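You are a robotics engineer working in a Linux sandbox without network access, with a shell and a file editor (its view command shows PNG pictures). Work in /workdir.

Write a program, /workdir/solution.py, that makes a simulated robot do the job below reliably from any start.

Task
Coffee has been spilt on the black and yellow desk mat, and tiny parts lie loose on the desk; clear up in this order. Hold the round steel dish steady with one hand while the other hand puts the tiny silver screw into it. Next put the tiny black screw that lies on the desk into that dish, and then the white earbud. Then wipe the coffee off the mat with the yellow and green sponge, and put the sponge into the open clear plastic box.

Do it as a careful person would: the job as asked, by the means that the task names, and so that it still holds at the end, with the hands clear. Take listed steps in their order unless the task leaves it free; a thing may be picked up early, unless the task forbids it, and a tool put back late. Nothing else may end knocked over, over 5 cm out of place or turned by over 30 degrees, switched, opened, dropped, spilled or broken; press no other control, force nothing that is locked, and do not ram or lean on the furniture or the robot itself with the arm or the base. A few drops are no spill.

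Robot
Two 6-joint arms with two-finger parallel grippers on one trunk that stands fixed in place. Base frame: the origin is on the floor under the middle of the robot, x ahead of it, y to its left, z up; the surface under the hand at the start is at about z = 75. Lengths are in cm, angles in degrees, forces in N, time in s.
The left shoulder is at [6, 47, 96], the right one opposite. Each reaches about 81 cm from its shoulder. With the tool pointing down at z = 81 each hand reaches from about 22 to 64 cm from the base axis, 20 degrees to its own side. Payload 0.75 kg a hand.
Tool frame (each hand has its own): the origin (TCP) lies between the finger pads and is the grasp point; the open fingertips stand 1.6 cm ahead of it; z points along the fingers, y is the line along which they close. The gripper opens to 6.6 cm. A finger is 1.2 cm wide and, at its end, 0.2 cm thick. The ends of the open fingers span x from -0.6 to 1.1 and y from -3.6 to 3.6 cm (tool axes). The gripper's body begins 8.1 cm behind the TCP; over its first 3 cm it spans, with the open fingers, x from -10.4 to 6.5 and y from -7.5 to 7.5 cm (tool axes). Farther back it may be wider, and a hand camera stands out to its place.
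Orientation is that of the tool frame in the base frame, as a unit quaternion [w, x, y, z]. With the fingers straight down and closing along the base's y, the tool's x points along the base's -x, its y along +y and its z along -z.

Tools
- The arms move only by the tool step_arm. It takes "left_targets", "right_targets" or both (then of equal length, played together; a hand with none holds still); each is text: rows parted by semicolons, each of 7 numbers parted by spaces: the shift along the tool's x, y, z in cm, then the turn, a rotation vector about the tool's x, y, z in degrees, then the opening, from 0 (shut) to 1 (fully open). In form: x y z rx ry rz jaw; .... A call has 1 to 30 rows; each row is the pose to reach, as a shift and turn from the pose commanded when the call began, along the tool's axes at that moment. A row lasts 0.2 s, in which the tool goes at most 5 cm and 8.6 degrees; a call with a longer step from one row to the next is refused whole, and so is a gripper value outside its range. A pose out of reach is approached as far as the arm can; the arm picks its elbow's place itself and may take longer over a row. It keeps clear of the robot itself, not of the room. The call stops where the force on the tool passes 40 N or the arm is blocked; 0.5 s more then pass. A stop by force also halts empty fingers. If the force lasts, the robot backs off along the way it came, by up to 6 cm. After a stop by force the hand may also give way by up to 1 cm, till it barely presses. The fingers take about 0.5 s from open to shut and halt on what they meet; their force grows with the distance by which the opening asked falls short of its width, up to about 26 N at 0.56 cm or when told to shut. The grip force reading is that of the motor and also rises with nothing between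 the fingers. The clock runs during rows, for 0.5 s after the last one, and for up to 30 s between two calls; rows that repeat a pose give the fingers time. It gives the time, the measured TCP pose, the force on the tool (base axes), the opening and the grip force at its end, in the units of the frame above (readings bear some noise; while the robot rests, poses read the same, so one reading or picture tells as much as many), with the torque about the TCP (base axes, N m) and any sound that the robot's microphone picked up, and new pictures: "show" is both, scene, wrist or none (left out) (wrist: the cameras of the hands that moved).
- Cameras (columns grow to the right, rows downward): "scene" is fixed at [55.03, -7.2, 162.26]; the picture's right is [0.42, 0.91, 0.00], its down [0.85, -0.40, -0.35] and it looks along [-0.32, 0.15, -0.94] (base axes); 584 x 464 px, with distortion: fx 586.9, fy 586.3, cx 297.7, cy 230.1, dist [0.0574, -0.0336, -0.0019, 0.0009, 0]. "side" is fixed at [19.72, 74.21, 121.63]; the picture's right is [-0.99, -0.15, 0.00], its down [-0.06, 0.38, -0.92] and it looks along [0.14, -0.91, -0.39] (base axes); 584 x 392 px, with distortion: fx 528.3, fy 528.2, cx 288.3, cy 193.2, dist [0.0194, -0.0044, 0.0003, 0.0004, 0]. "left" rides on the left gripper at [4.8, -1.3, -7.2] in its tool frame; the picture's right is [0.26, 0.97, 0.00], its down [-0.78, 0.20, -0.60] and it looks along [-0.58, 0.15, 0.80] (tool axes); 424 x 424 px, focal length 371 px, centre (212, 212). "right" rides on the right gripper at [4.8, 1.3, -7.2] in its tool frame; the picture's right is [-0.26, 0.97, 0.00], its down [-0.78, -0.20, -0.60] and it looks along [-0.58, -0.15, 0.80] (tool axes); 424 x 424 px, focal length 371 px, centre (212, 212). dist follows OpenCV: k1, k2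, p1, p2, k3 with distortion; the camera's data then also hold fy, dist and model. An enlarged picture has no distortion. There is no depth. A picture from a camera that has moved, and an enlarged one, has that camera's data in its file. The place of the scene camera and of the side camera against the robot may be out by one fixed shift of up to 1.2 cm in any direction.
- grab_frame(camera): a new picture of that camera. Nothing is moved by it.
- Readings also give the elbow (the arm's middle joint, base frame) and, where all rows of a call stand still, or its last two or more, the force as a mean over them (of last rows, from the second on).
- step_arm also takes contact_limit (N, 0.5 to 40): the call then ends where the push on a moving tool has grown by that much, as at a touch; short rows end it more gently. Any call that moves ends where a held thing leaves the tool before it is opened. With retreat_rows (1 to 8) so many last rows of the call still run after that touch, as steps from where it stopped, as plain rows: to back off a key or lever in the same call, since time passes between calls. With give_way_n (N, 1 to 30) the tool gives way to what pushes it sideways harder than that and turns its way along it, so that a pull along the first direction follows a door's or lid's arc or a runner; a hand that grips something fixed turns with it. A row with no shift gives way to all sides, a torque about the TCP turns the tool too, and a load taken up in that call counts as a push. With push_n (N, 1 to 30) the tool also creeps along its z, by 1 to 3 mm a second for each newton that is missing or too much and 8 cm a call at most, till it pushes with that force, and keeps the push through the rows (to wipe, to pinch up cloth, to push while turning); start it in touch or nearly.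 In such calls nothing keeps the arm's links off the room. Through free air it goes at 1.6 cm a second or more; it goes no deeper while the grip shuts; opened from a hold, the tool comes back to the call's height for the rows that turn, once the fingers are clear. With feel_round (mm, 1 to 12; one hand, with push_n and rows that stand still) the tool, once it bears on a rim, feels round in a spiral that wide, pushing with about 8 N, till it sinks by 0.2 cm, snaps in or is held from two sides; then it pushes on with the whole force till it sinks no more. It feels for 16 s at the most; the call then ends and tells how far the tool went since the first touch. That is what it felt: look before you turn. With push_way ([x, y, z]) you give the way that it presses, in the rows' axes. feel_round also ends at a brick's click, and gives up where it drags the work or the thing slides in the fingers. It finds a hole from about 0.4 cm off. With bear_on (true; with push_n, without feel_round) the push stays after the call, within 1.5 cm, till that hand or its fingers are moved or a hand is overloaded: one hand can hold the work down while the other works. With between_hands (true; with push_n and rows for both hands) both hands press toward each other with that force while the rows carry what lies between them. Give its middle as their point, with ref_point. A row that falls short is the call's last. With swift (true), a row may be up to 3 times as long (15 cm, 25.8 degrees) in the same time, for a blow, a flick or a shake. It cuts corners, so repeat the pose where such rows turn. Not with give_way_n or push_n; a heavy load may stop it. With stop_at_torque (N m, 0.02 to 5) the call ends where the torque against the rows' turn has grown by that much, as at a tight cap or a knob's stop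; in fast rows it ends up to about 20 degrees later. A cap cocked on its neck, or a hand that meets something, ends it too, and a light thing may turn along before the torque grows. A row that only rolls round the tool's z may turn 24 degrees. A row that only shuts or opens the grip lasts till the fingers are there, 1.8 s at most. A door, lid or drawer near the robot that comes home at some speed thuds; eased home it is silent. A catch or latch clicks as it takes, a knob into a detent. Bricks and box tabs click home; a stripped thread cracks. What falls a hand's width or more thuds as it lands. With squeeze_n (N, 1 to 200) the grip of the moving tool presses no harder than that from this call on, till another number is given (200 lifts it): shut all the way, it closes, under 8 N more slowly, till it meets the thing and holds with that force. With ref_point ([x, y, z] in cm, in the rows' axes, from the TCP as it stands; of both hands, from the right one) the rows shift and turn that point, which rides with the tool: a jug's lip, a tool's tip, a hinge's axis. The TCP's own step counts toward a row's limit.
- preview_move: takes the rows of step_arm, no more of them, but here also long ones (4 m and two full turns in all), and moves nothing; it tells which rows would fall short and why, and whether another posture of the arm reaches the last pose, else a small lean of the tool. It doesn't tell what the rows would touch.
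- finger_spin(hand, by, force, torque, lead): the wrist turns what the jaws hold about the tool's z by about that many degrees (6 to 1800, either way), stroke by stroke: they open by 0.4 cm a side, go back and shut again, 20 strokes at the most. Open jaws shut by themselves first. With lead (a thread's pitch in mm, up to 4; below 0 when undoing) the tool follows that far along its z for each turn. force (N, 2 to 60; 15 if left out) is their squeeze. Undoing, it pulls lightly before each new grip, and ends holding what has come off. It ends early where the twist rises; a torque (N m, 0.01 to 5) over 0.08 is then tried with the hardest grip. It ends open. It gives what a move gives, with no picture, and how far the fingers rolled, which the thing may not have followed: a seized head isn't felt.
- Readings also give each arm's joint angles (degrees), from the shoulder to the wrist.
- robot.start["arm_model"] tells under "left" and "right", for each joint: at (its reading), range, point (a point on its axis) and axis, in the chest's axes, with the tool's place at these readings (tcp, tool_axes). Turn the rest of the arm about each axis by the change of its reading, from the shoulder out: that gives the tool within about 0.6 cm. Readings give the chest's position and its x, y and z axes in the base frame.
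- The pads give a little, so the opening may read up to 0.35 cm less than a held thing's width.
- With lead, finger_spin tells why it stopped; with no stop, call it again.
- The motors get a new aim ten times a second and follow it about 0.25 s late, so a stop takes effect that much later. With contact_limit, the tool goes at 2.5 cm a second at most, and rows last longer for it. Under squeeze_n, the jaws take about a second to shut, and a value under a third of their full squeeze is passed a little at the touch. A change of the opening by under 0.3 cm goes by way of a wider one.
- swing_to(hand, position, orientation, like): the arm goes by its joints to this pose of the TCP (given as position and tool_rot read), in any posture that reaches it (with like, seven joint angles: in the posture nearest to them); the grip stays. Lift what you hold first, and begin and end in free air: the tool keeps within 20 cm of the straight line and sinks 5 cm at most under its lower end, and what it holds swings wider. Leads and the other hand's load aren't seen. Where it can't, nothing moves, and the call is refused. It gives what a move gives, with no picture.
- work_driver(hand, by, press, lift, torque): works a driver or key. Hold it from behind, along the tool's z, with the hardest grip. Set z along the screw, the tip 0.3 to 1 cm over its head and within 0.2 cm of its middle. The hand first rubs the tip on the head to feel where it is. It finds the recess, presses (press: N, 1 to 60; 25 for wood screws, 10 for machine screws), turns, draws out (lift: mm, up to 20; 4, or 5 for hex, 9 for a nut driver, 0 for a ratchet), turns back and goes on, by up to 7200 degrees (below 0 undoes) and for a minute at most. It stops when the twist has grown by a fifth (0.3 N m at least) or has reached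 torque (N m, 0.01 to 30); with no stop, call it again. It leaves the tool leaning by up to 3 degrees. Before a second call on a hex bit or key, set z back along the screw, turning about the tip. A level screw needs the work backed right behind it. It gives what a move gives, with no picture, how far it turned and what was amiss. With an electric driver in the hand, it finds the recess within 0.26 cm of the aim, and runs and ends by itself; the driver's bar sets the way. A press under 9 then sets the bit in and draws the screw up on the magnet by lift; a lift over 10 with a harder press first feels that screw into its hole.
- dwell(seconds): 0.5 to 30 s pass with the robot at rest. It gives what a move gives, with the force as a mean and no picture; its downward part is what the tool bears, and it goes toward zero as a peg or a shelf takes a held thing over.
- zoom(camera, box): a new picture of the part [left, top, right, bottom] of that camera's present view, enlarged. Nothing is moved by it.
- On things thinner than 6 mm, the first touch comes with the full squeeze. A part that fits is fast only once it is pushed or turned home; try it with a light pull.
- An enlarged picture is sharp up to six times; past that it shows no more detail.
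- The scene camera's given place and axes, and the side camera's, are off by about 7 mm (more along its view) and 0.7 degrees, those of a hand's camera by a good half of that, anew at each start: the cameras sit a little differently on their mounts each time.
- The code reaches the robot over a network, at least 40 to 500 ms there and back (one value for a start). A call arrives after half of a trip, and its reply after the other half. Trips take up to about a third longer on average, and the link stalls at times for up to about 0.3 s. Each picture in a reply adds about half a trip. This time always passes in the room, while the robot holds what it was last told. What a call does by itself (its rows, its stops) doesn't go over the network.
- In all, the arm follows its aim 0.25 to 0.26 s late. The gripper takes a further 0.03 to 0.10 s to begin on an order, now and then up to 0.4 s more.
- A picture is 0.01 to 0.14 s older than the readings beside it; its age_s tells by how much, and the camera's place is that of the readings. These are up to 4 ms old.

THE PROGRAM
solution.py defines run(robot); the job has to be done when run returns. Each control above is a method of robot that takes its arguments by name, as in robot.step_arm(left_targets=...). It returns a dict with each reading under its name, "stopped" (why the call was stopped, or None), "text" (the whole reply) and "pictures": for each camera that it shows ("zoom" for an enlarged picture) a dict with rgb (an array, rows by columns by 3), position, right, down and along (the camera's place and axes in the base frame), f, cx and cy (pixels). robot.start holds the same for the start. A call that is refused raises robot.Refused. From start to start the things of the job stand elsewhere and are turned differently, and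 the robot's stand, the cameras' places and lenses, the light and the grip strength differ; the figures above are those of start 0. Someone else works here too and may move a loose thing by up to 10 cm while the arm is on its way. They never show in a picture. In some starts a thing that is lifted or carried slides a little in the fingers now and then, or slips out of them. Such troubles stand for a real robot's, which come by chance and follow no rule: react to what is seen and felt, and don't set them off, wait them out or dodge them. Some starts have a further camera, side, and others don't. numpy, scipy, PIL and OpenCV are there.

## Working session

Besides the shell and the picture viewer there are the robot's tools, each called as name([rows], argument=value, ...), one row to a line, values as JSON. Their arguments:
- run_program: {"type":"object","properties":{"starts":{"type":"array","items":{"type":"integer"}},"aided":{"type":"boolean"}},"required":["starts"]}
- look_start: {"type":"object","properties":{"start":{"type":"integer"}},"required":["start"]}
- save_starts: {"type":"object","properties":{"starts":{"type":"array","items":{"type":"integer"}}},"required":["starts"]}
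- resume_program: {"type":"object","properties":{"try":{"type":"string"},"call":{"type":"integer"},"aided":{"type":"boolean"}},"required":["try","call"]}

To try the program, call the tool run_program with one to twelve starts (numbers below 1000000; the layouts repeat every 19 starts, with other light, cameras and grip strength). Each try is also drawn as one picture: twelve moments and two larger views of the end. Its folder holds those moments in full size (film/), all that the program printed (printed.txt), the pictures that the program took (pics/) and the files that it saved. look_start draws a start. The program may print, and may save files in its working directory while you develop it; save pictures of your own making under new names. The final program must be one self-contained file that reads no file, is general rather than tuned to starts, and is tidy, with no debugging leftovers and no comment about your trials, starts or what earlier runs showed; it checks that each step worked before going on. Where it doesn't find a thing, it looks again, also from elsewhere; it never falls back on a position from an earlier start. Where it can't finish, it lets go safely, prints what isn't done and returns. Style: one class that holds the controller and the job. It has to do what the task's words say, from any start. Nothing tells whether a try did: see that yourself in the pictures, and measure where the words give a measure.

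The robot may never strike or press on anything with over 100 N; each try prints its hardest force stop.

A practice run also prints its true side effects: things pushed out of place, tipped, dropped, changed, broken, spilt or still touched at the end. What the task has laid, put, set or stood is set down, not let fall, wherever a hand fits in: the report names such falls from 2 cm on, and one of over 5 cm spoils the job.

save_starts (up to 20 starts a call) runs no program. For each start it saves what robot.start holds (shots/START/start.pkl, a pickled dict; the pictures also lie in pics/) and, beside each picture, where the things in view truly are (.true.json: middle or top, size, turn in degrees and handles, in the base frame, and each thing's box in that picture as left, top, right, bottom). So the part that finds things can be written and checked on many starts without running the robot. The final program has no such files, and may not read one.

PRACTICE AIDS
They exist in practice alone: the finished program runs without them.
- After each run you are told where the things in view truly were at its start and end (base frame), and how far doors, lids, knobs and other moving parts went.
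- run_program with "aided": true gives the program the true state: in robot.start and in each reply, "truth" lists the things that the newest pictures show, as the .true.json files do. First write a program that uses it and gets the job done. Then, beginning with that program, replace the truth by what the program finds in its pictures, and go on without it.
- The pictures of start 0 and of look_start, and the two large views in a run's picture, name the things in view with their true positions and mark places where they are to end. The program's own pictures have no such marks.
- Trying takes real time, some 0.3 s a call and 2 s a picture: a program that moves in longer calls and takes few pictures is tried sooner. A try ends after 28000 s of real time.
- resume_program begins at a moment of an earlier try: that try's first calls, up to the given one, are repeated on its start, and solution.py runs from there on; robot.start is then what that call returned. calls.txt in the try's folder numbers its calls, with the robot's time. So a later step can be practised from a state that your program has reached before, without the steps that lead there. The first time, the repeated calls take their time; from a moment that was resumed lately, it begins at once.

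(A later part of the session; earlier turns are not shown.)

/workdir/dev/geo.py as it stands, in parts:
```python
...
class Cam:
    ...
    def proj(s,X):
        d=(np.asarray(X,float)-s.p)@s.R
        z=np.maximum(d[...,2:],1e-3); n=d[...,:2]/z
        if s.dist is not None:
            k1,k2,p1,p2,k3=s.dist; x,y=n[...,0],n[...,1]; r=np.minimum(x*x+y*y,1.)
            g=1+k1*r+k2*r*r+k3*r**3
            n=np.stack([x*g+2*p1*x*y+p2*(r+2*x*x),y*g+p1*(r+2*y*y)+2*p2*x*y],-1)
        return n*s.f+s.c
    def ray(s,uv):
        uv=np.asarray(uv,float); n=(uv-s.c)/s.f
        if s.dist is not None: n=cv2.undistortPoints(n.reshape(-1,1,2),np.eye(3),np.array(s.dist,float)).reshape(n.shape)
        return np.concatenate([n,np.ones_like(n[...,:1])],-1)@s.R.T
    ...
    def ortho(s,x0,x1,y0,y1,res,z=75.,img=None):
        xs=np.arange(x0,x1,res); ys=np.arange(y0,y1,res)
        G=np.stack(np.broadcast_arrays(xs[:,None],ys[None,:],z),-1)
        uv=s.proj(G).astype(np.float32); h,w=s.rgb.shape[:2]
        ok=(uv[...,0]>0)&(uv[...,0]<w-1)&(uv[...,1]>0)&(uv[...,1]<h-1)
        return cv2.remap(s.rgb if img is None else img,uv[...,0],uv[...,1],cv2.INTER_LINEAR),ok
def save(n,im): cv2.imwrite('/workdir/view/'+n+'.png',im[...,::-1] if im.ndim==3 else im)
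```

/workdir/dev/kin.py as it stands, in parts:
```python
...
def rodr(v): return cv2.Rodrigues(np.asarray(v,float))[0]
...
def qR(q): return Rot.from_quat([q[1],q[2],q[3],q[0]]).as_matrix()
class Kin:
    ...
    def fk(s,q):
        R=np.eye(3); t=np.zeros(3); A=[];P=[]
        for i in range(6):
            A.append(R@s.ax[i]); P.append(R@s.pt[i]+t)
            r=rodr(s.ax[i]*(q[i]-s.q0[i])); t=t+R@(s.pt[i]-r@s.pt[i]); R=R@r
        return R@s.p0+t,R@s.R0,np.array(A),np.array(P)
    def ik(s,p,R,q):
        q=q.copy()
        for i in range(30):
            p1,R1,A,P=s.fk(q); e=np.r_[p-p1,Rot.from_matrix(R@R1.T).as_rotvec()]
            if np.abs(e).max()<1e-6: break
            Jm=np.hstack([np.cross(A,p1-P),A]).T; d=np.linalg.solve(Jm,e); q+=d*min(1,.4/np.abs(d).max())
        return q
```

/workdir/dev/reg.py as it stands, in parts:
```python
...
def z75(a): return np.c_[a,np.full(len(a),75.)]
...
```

View /workdir/view/a.png

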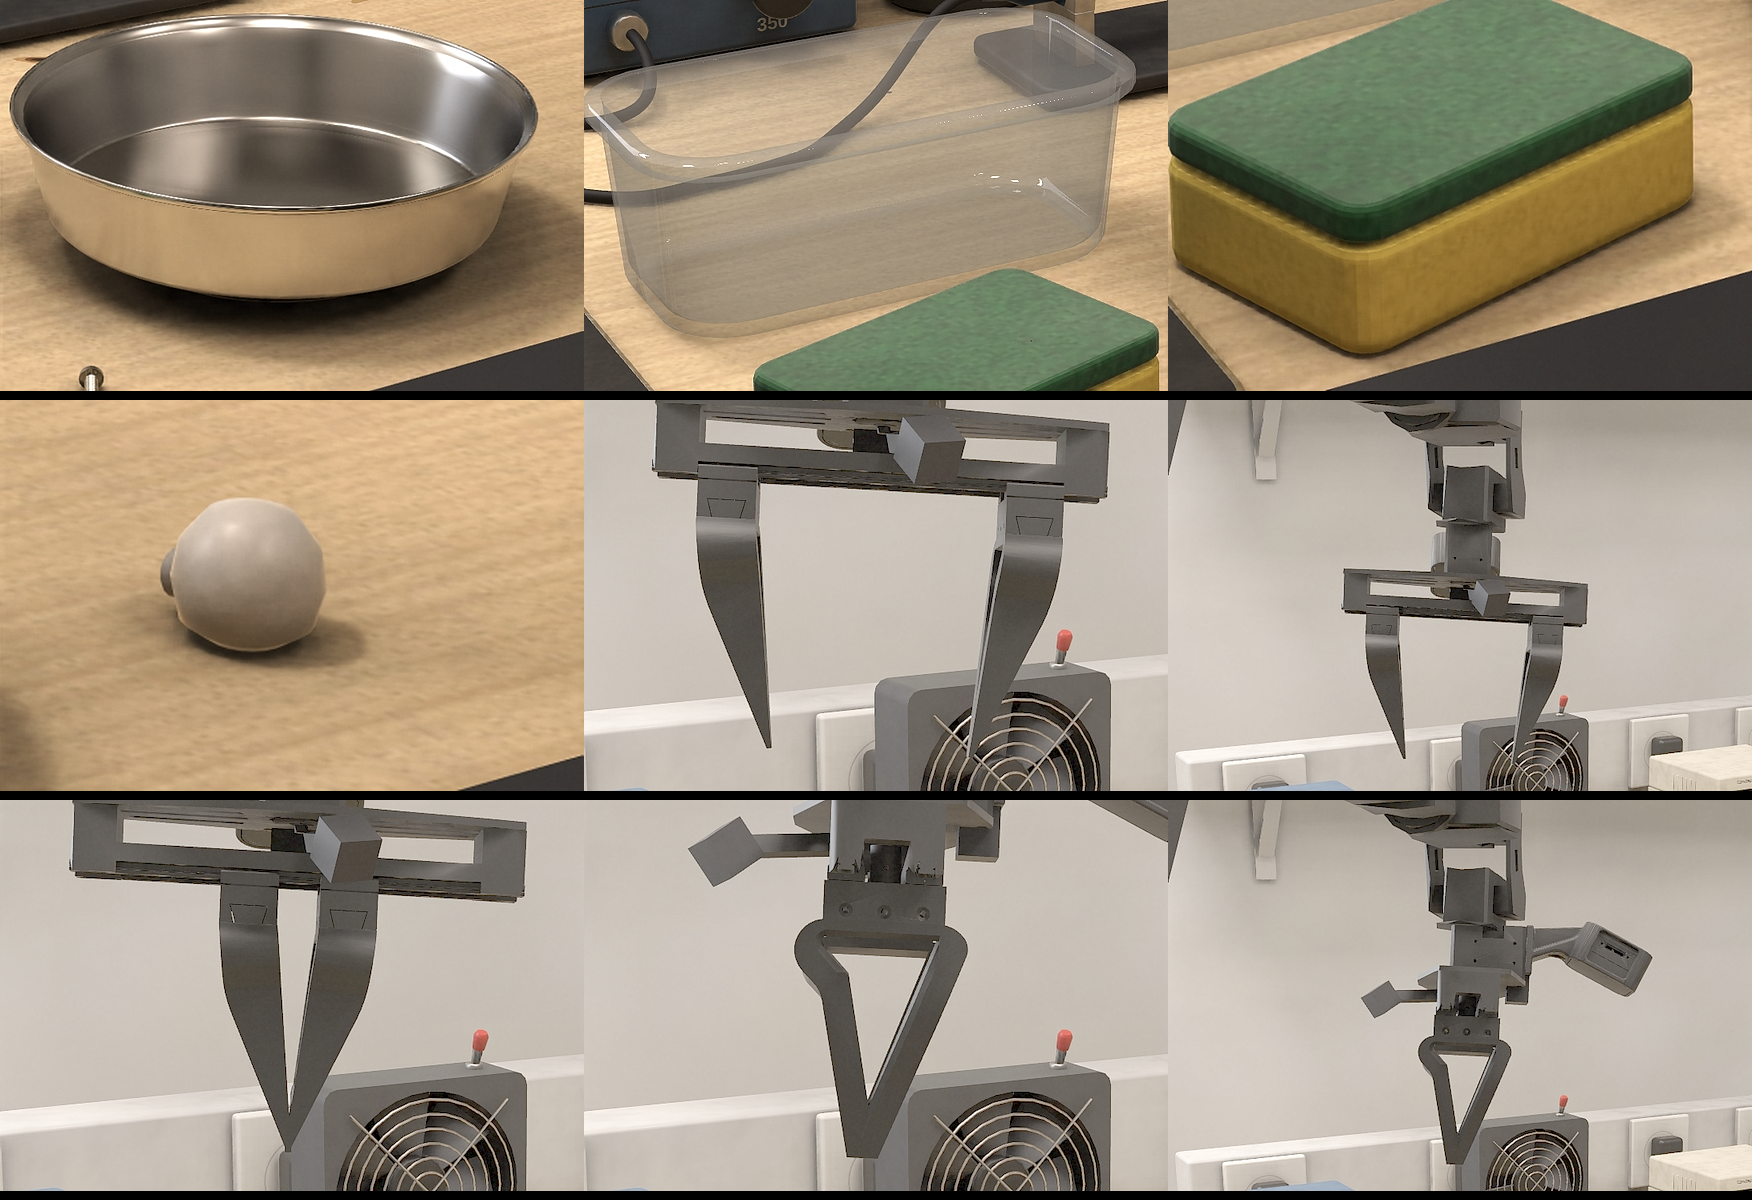

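```bash
cd /workdir/dev; cat > t5.py <<'E'
from reg import *
def grav(K,q):
    p,R,A,P=K.fk(q); g=np.array([0,0,-1.])
    ms=[(P[1]*.4+P[2]*.6,.8,1),(P[3],.7,2),(P[4],.3,3),(p-R[:,2]*11-R[:,0]*1.5,.75,5)]
    return np.array([sum(m*np.cross(c-P[j],g)@A[j] for c,m,k in ms if k>=j) for j in range(6)])*.0981
for s in (0,5,7,12):
    L=pickle.load(open(f'../runs/003_start{s}/log.pkl','rb')); out=pickle.load(open(f'reg{s}.pkl','rb'))
    sc=Cam(L[0][2]['pictures']['scene']); Ks={h:Kin(L[0][2],h) for h in('left','right')}; V=[]
    for h,r,c0,c,obs,info in out:
        q=np.radians(np.array(r[h+'_joint angles'])[J])
        if info[-1][0]<50 or q[2]<np.radians(22): continue
        K=Ks[h]; p=np.array(r[h+'_position']); R=qR(r[h+'_tool_rot']); q=K.ik(p,R,q)
        uv,X=obs; rs=(z75(X)-sc.p); rh=c0.ray(uv)@R
        bl=cv2.medianBlur(c0.rgb,15)[uv[:,1].astype(int).clip(0,423),uv[:,0].astype(int).clip(0,423)].astype(float)
        y0={0:20,5:25,7:20,12:25}[s]
        V.append((h,q,R.T@(c0.p-p),rh[::2],rs[::2],np.where(X[::2,1]>y0-.5,75.3,75.),grav(K,q)))
    def res(x,flex):
        o=[]; Rs=rodr(x[3:6]); ps=sc.p+x[:3]
        for h,q,m,rh,rs,z,tau in V:
            a=x[6:24] if h=='left' else x[24:]
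            p,R,_,_=Ks[h].fk(q+a[:6]+flex*a[12:]*tau); pc=p+R@(m+a[6:9]); d=rh@(R@rodr(a[9:12])).T; e=rs@Rs.T
            o.append(((pc+d*((z-pc[2])/d[:,2])[:,None])-(ps+e*((z-ps[2])/e[:,2])[:,None]))[:,:2])
        return o
    sig=np.r_[[1]*3,[.012]*3,([.04]*6+[.3]*3+[.005]*3+[.01]*6)*2]
    for flex in(0,1):
        f=lambda x:np.r_[np.concatenate(res(x*sig,flex)).ravel()/.15,x]
        x=least_squares(f,np.zeros(42),loss='soft_l1').x*sig
        o=res(x,flex); e=np.array([np.median(np.linalg.norm(a,axis=1)) for a in o])
        print(s,flex,'err med %.2f 90%% %.2f max %.2f'%(np.median(e),np.percentile(e,90),e.max()),'scene',x[:3],np.degrees(x[3:6]))
        if flex:
          for a in(x[6:24],x[24:]): print('    dq',np.degrees(a[:6]),'mount',a[6:9],np.degrees(a[9:12]),'flex',np.degrees(a[12:]))
print(V[0][-1])
E
python3 t5.py; cat > t6.py <<'E'
from reg import *
for run in ('002_start0','003_start0','003_start5','003_start7','003_start12'):
  L=pickle.load(open(f'../runs/{run}/log.pkl','rb')); st=L[0][2]
  for h in('left','right'):
    K=Kin(st,h); pc=np.array(st[h+'_position']); Rc=np.diag([-1.,1,-1]); S=[];D=[]
    for n,k,r in L:
        if n=='step_arm' and h+'_targets' in k:
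            if r['stopped'] or 'short' in r['text'] or k['tag']=='down': break
            row=np.array(k[h+'_targets'].split(';')[-1].split(),float)
            pb=pc+Rc@row[:3]*.9; Rb=Rc@rodr(np.radians(row[3:6]*.9))
            pc=pc+Rc@row[:3]; Rc=Rc@rodr(np.radians(row[3:6]))
            q=np.radians(np.array(r[h+'_joint angles'])[J])
            if q[2]<.5: 
                continue
            qc=K.ik(pc,Rc,q); S.append(np.degrees(qc-q)); D.append(np.degrees(qc-K.ik(pb,Rb,q)))
    if len(S)<2: continue
    print(run,h,len(S),r['text'].split('\n')[-1][:200])
    if run[:3]=='002': print(np.array(S)[[1,2,13,17,21,25,29,33,37,45,53,54]])
    else: print(np.c_[S,np.sign(D)][:6])
E
python3 t6.py
```

```text
0 0 err med 0.03 90% 0.06 max 0.14 scene [-0.2  -0.03  0.18] [0.46 0.28 0.85]
0 1 err med 0.03 90% 0.05 max 0.10 scene [0.01 0.04 0.15] [0.42 0.36 0.83]
    dq [ 0.1   1.26 -1.43 -1.89  2.78 -4.21] mount [-0.44 -0.27  0.17] [0.3  0.04 0.05] flex [-0.   -0.05  0.04 -0.05 -0.21  0.16]
    dq [ 0.42  0.4  -0.37  0.18 -0.68  1.92] mount [-0.14  0.14  0.21] [0.   0.1  0.01] flex [ 0.   -0.03 -0.01 -0.05 -0.19 -0.3 ]
5 0 err med 0.05 90% 0.08 max 0.17 scene [ 0.22 -0.29 -0.36] [ 0.31  0.02 -0.88]
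5 1 err med 0.04 90% 0.07 max 0.11 scene [ 0.16 -0.3  -0.36] [ 0.29  0.02 -0.91]
    dq [-0.48 -0.33 -0.28  2.62  0.46  1.84] mount [ 0.81  0.31 -0.17] [ 0.37 -0.25 -0.06] flex [0.   0.02 0.09 0.   0.1  1.06]
    dq [-1.59 -0.98  0.98  3.37  1.09 -2.04] mount [ 0.01  0.15 -0.05] [ 0.39 -0.34 -0.04] flex [ 0.    0.06 -0.02 -0.04 -0.05  0.56]
7 0 err med 0.04 90% 0.07 max 0.12 scene [0.49 0.79 0.26] [ 0.33 -0.15 -0.06]
7 1 err med 0.03 90% 0.06 max 0.07 scene [0.5  0.87 0.23] [ 0.34 -0.16 -0.06]
    dq [ 0.78  0.23 -0.54 -1.96 -0.9  -0.32] mount [-0.8   0.62  0.69] [-0.06  0.38 -0.01] flex [-0.   -0.    0.03  0.06  0.02 -0.  ]
    dq [-0.38  0.31 -0.58  0.79  0.47 -1.6 ] mount [-0.02  0.09  0.16] [-0.16 -0.08 -0.04] flex [ 0.   -0.04  0.02  0.12  0.12 -0.05]
12 0 err med 0.03 90% 0.05 max 0.08 scene [-0.14 -0.44 -0.28] [-0.69 -0.26  0.03]
12 1 err med 0.03 90% 0.05 max 0.08 scene [-0.05 -0.41 -0.3 ] [-0.72 -0.19  0.04]
    dq [ 1.15  0.2   0.01 -2.1  -0.03 -0.91] mount [-0.2  -0.21  0.22] [-0.1   0.26  0.03] flex [-0.   -0.01 -0.02 -0.09 -0.22 -0.03]
    dq [-0.25  0.14  0.08 -0.49  1.89  0.03] mount [ 0.29 -0.12  0.59] [0.02 0.21 0.01] flex [-0.    0.   -0.02 -0.23 -0.33 -0.24]
[ 0.    6.78  4.06  0.06  0.09 -0.  ]
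002_start0 left 55 chest axes: [[1.0, 0.0, 0.0], [0.0, 1.0, 0.0], [0.0, 0.0, 1.0]]
[[ 0.25  0.75  0.41  0.4  -1.    0.08]
 [ 0.15  0.65 -0.09  0.3  -0.4   0.08]
 [-0.13  0.54 -0.54  0.01 -0.29 -0.07]
 [ 0.21  0.05  0.19  0.01 -0.63  0.27]
 [ 0.26 -0.43  0.31  0.01 -0.67  0.21]
 [-0.02 -1.02  0.25  0.01 -0.62 -0.06]
 [-0.2  -1.5   0.17 -0.09 -0.56 -0.04]
 [ 0.18 -0.92 -0.65 -0.09 -0.12  0.24]
 [ 0.26 -0.23 -0.69 -0.09 -0.17  0.21]
 [ 0.16 -0.98 -0.56 -0.09 -0.25  0.22]
 [ 0.16 -0.13 -0.1  -0.09 -0.66  0.21]
 [ 0.13  0.63  0.32  0.11 -0.92 -0.13]]
003_start0 left 2 chest axes: [[1.0, 0.0, 0.0], [0.0, 1.0, 0.0], [0.0, 0.0, 1.0]]
[[ 0.49 -1.04  0.82 -0.16 -0.88  0.64 -1.    1.   -1.    1.    1.   -1.  ]
 [ 0.49  0.62 -0.16 -0.52 -1.01  0.59  1.    1.   -1.   -1.   -1.    1.  ]]
003_start0 right 4 chest axes: [[1.0, 0.0, 0.0], [0.0, 1.0, 0.0], [0.0, 0.0, 1.0]]
[[-0.38 -1.35  1.15 -0.14 -0.52 -0.24 -1.   -1.    1.    1.    1.   -1.  ]
 [ 0.22  0.22  0.32 -0.17 -0.6   0.38  1.    1.   -1.   -1.    1.    1.  ]
 [-0.17 -0.02  1.3  -0.2  -1.28  0.23 -1.    1.   -1.    1.   -1.   -1.  ]
 [-0.23 -1.72  0.98 -0.14 -1.11  0.12 -1.   -1.    1.   -1.   -1.   -1.  ]]
003_start5 left 2 chest axes: [[1.0, 0.0, 0.0], [0.0, 1.0, 0.0], [0.0, 0.0, 1.0]]
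[[ 0.43 -0.76  0.42 -0.21 -0.43  0.7  -1.    1.   -1.    1.   -1.   -1.  ]
 [ 0.46  0.82 -0.72 -0.65 -0.69  0.81  1.    1.   -1.   -1.   -1.    1.  ]]
003_start5 right 4 chest axes: [[1.0, 0.0, 0.0], [0.0, 1.0, 0.0], [0.0, 0.0, 1.0]]
[[-0.31 -1.23  1.   -0.21 -0.86 -0.16 -1.   -1.    1.    1.   -1.   -1.  ]
 [ 0.34  0.7  -0.54 -0.59 -0.15  0.51  1.    1.   -1.   -1.    1.    1.  ]
 [ 0.06  0.02  0.67 -0.15 -1.23  0.1  -1.    1.   -1.    1.   -1.   -1.  ]
 [ 0.32 -2.11  1.17 -0.18 -1.06  0.34 -1.   -1.    1.    1.   -1.   -1.  ]]
003_start7 left 2 chest axes: [[1.0, 0.0, 0.0], [0.0, 1.0, 0.0], [0.0, 0.0, 1.0]]
[[-0.31 -0.65  0.14 -0.16 -0.58 -0.15 -1.    1.   -1.    1.    1.   -1.  ]
 [ 0.19  0.78 -0.4  -0.42 -0.98  0.43  1.    1.   -1.   -1.   -1.    1.  ]]
003_start7 right 4 chest axes: [[1.0, 0.0, 0.0], [0.0, 1.0, 0.0], [0.0, 0.0, 1.0]]
[[-0.61 -0.65  1.3   0.19 -1.2  -0.5  -1.   -1.    1.    1.    1.   -1.  ]
 [ 0.22  0.27  0.33 -0.12 -0.99  0.27  1.    1.   -1.   -1.    1.    1.  ]
 [-0.12  0.57  0.51  0.01 -1.16 -0.16 -1.    1.   -1.    1.   -1.   -1.  ]
 [-0.11 -1.25  0.55 -0.07 -1.26  0.04 -1.   -1.    1.   -1.   -1.   -1.  ]]
003_start12 left 2 chest axes: [[1.0, 0.0, 0.0], [0.0, 1.0, 0.0], [0.0, 0.0, 1.0]]
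[[-0.36 -0.98  0.88  0.06 -0.61 -0.2  -1.   -1.   -1.    1.    1.   -1.  ]
 [ 0.34  0.53 -0.64 -0.16 -0.63  0.53  1.    1.   -1.   -1.   -1.    1.  ]]
003_start12 right 4 chest axes: [[1.0, 0.0, 0.0], [0.0, 1.0, 0.0], [0.0, 0.0, 1.0]]
[[-0.4  -1.    1.66 -0.03 -1.28 -0.39 -1.   -1.    1.    1.    1.   -1.  ]
 [ 0.24  0.23  0.56 -0.29 -1.07  0.08  1.    1.   -1.   -1.    1.    1.  ]
 [-0.03  0.56  0.87  0.03 -1.56  0.03 -1.    1.   -1.    1.   -1.   -1.  ]
 [-0.07 -1.54  1.04 -0.04 -1.21 -0.12 -1.   -1.    1.    1.   -1.   -1.  ]]
```

```bash
cd /workdir/dev; cat > t7.py <<'E'
src=open('t5.py').read().replace("for flex in(0,1):","for flex in(1,):").replace("print(V[0][-1])","").replace("        if flex:\n","        XS[s]=x\n        if 0:\n")
XS={}
exec(src)
ims=[];rows=[]
for s in XS:
    L=pickle.load(open(f'../runs/003_start{s}/log.pkl','rb')); st=L[0][2]
    for h,a in(('left',XS[s][6:24]),('right',XS[s][24:])):
        G=np.array([r['pictures'][h]['rgb'].mean(2) for n,k,r in L if k.get('tag')=='cal' and h+'_targets' in k][10:17])
        g=np.sort(G,0)[-2]
        m=(g<(np.percentile(g,5)+np.percentile(g,60))/2).astype(np.uint8)
        n,lab=cv2.connectedComponents(m); c=Cam(st['pictures'][h]); R=qR(st[h+'_tool_rot'])
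        pc=R.T@(c.p-st[h+'_position']); Rc=rodr(a[9:12])@R.T
        T=[]
        for half in(lab[200:,:140],lab[200:,284:]):
            k=np.bincount(half[half>0]).argmax(); v,u=np.nonzero(lab==k); top=v<=v.min()+1
            T.append([u[top].mean(),v.min()-.5])
        r=c.ray(np.array(T))@Rc.T
        # two points with the same x and z, 6.6 apart
        t=np.linalg.lstsq(np.c_[-r[0],r[1]],[0,6.7,0],rcond=None)[0]
        print(s,h,pc,a[6:9],np.array(T).ravel(),pc+a[6:9]+t[0]*r[0],pc+a[6:9]+t[1]*r[1])
        ims.append(g[:260].astype(np.uint8))
save('a',np.vstack([np.hstack(ims[:4]),np.hstack(ims[4:])]))
E
python3 t7.py
```

```text
0 1 err med 0.03 90% 0.05 max 0.10 scene [0.01 0.04 0.15] [0.42 0.36 0.83]
5 1 err med 0.04 90% 0.07 max 0.11 scene [ 0.16 -0.3  -0.36] [ 0.29  0.02 -0.91]
7 1 err med 0.03 90% 0.06 max 0.07 scene [0.5  0.87 0.23] [ 0.34 -0.16 -0.06]
12 1 err med 0.03 90% 0.05 max 0.08 scene [-0.05 -0.41 -0.3 ] [-0.72 -0.19  0.04]
0 left [ 4.85 -1.31 -7.17] [-0.44 -0.27  0.17] [ 88.86  93.5  405.   106.5 ] [ 1.37 -3.31  0.24] [2.62 3.11 0.69]
0 right [ 4.9   1.21 -7.15] [-0.14  0.14  0.21] [ 73.3  167.5  338.67 101.5 ] [ 1.04 -3.33  1.39] [1.06 3.37 1.4 ]
5 left [ 4.82 -1.27 -7.15] [ 0.81  0.31 -0.17] [ 74.08 125.5  319.31 185.5 ] [ 0.97 -3.37  1.43] [0.95 3.33 1.42]
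5 right [ 4.75  1.25 -7.18] [ 0.01  0.15 -0.05] [ 79.42 164.5  337.63 101.5 ] [ 0.89 -3.28  1.34] [0.9  3.42 1.35]
7 left [ 4.84 -1.22 -7.18] [-0.8   0.62  0.69] [ 29.   276.5  403.33 104.5 ] [ 0.43 -1.83 -3.45] [ 2.93  2.5  -1.44]
7 right [ 4.8   1.36 -7.21] [-0.02  0.09  0.16] [ 79.3  169.5  340.46 105.5 ] [ 0.89 -3.09  1.4 ] [0.9  3.61 1.4 ]
12 left [ 4.81 -1.24 -7.15] [-0.2  -0.21  0.22] [ 83.9 104.5 351.  168.5] [ 0.92 -3.46  1.35] [0.93 3.24 1.36]
12 right [ 4.74  1.38 -7.18] [ 0.29 -0.12  0.59] [ 88.   188.5  358.75 126.5 ] [ 0.88 -3.11  1.36] [0.84 3.59 1.34]
```

View /workdir/view/a.png

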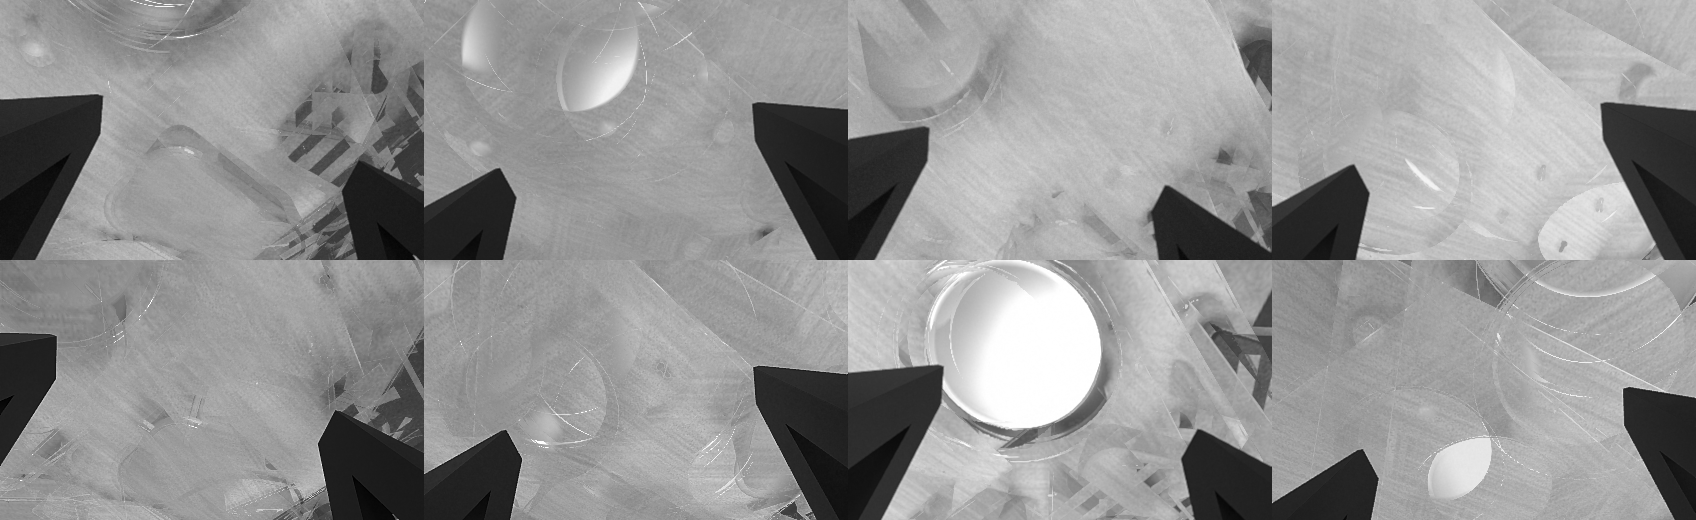

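```bash
cd /workdir/dev; cat > t8.py <<'E'
src=open('t5.py').read().replace("for flex in(0,1):","for flex in(1,):").replace("print(V[0][-1])","").replace("        if flex:\n","        XS[s]=x\n        if 0:\n")
XS={}
exec(src)
from scipy.ndimage import map_coordinates
from scipy.optimize import minimize
D=[]
for s in XS:
    L=pickle.load(open(f'../runs/003_start{s}/log.pkl','rb')); st=L[0][2]
    for h,a in(('left',XS[s][6:24]),('right',XS[s][24:])):
        G=np.array([r['pictures'][h]['rgb'].mean(2) for n,k,r in L if k.get('tag')=='cal' and h+'_targets' in k])
        g=np.sort(G,0)[-5]; c=Cam(st['pictures'][h]); R=qR(st[h+'_tool_rot'])
        c.p=R.T@(c.p-st[h+'_position'])+a[6:9]; c.R=rodr(a[9:12])@R.T@c.R
        D.append((g,c))
def outline(m):
    xa,xb,w,t,zt,s1,s2,s3,s4=m; d=np.linspace(.1,2,10); u=np.linspace(.1,.9,10); o=[]
    for sg in(-1,1):
        o+=[np.c_[xa+s1*d,sg*(w+t+s2*d),zt-d][::-sg],np.c_[xa+(xb-xa)*u,0*u+sg*w,0*u+zt][::sg],np.c_[xb-s3*d,sg*(w+s4*d),zt-d][::sg]]
    return np.array(o)
m0=np.array([.85,-.25,3.35,.12,1.6,.18,.45,.39,.085]); x=np.r_[m0,np.zeros(24)]
for it,rad in enumerate((16,8,5,5)):
    obs=[]
    for i,(g,c) in enumerate(D):
        uv=c.proj(outline(x[:9])-x[9+3*i:12+3*i]); t=uv[:,-1]-uv[:,0]; t/=np.linalg.norm(t,axis=1)[:,None]; n=np.c_[-t[:,1],t[:,0]][:,None]
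        k=np.arange(-rad,rad,.1); P=uv[:,:,None]+n[:,:,None]*k[:,None]
        v=map_coordinates(cv2.GaussianBlur(g,(0,0),1),[P[...,1],P[...,0]],order=3,mode='nearest'); e=k[np.abs(np.gradient(v,axis=2)).argmax(2)]
        obs.append((uv+n*e[...,None],n,(uv[...,0]>3)&(uv[...,0]<420)))
    f=lambda x:np.r_[np.concatenate([((c.proj(outline(x[:9])-x[9+3*i:12+3*i])-o[0])*o[1]).sum(2)[o[2]] for i,((g,c),o) in enumerate(zip(D,obs))])/.4,x[9:]/.1,(x[:9]-m0)/.2]
    r=least_squares(f,x,loss='cauchy'); x=r.x
np.set_printoptions(precision=3); print(x[:9],np.median(np.abs(r.fun))*.4); print(x[9:].reshape(-1,3))
import pickle
for s in (16,0,9):
    c=Cam(pickle.load(open(f'../shots/{s}/start.pkl','rb'))['pictures']['scene'])
    im,ok=c.ortho(5,35,-30,30,.1,82.5); save('p%d'%s,im)
    print(s,c.p,[round(5+.1*int(np.argmax((im[:,j,0].astype(int)-im[:,j,2])>20)),1) for j in range(50,600,100)])
E
python3 t8.py | tail -12
```

```text
[ 0.795 -0.16   3.284  0.279  1.58   0.191  0.477  0.373  0.108] 0.11661329046340146
[[-0.02   0.018  0.023]
 [-0.107  0.109 -0.028]
 [-0.031 -0.047  0.01 ]
 [ 0.023  0.041  0.028]
 [-0.015 -0.089 -0.036]
 [ 0.067 -0.126 -0.082]
 [-0.003 -0.035  0.004]
 [ 0.052 -0.15   0.092]]
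16 [ 46.9    7.62 173.06] [19.1, 20.7, 5.0, 29.7, 26.8, 5.0]
0 [ 55.03  -7.2  162.26] [20.7, 21.3, 5.0, 32.8, 21.0, 24.2]
9 [ 37.97  -9.42 170.26] [18.1, 26.7, 29.9, 26.0, 18.2, 18.3]
```

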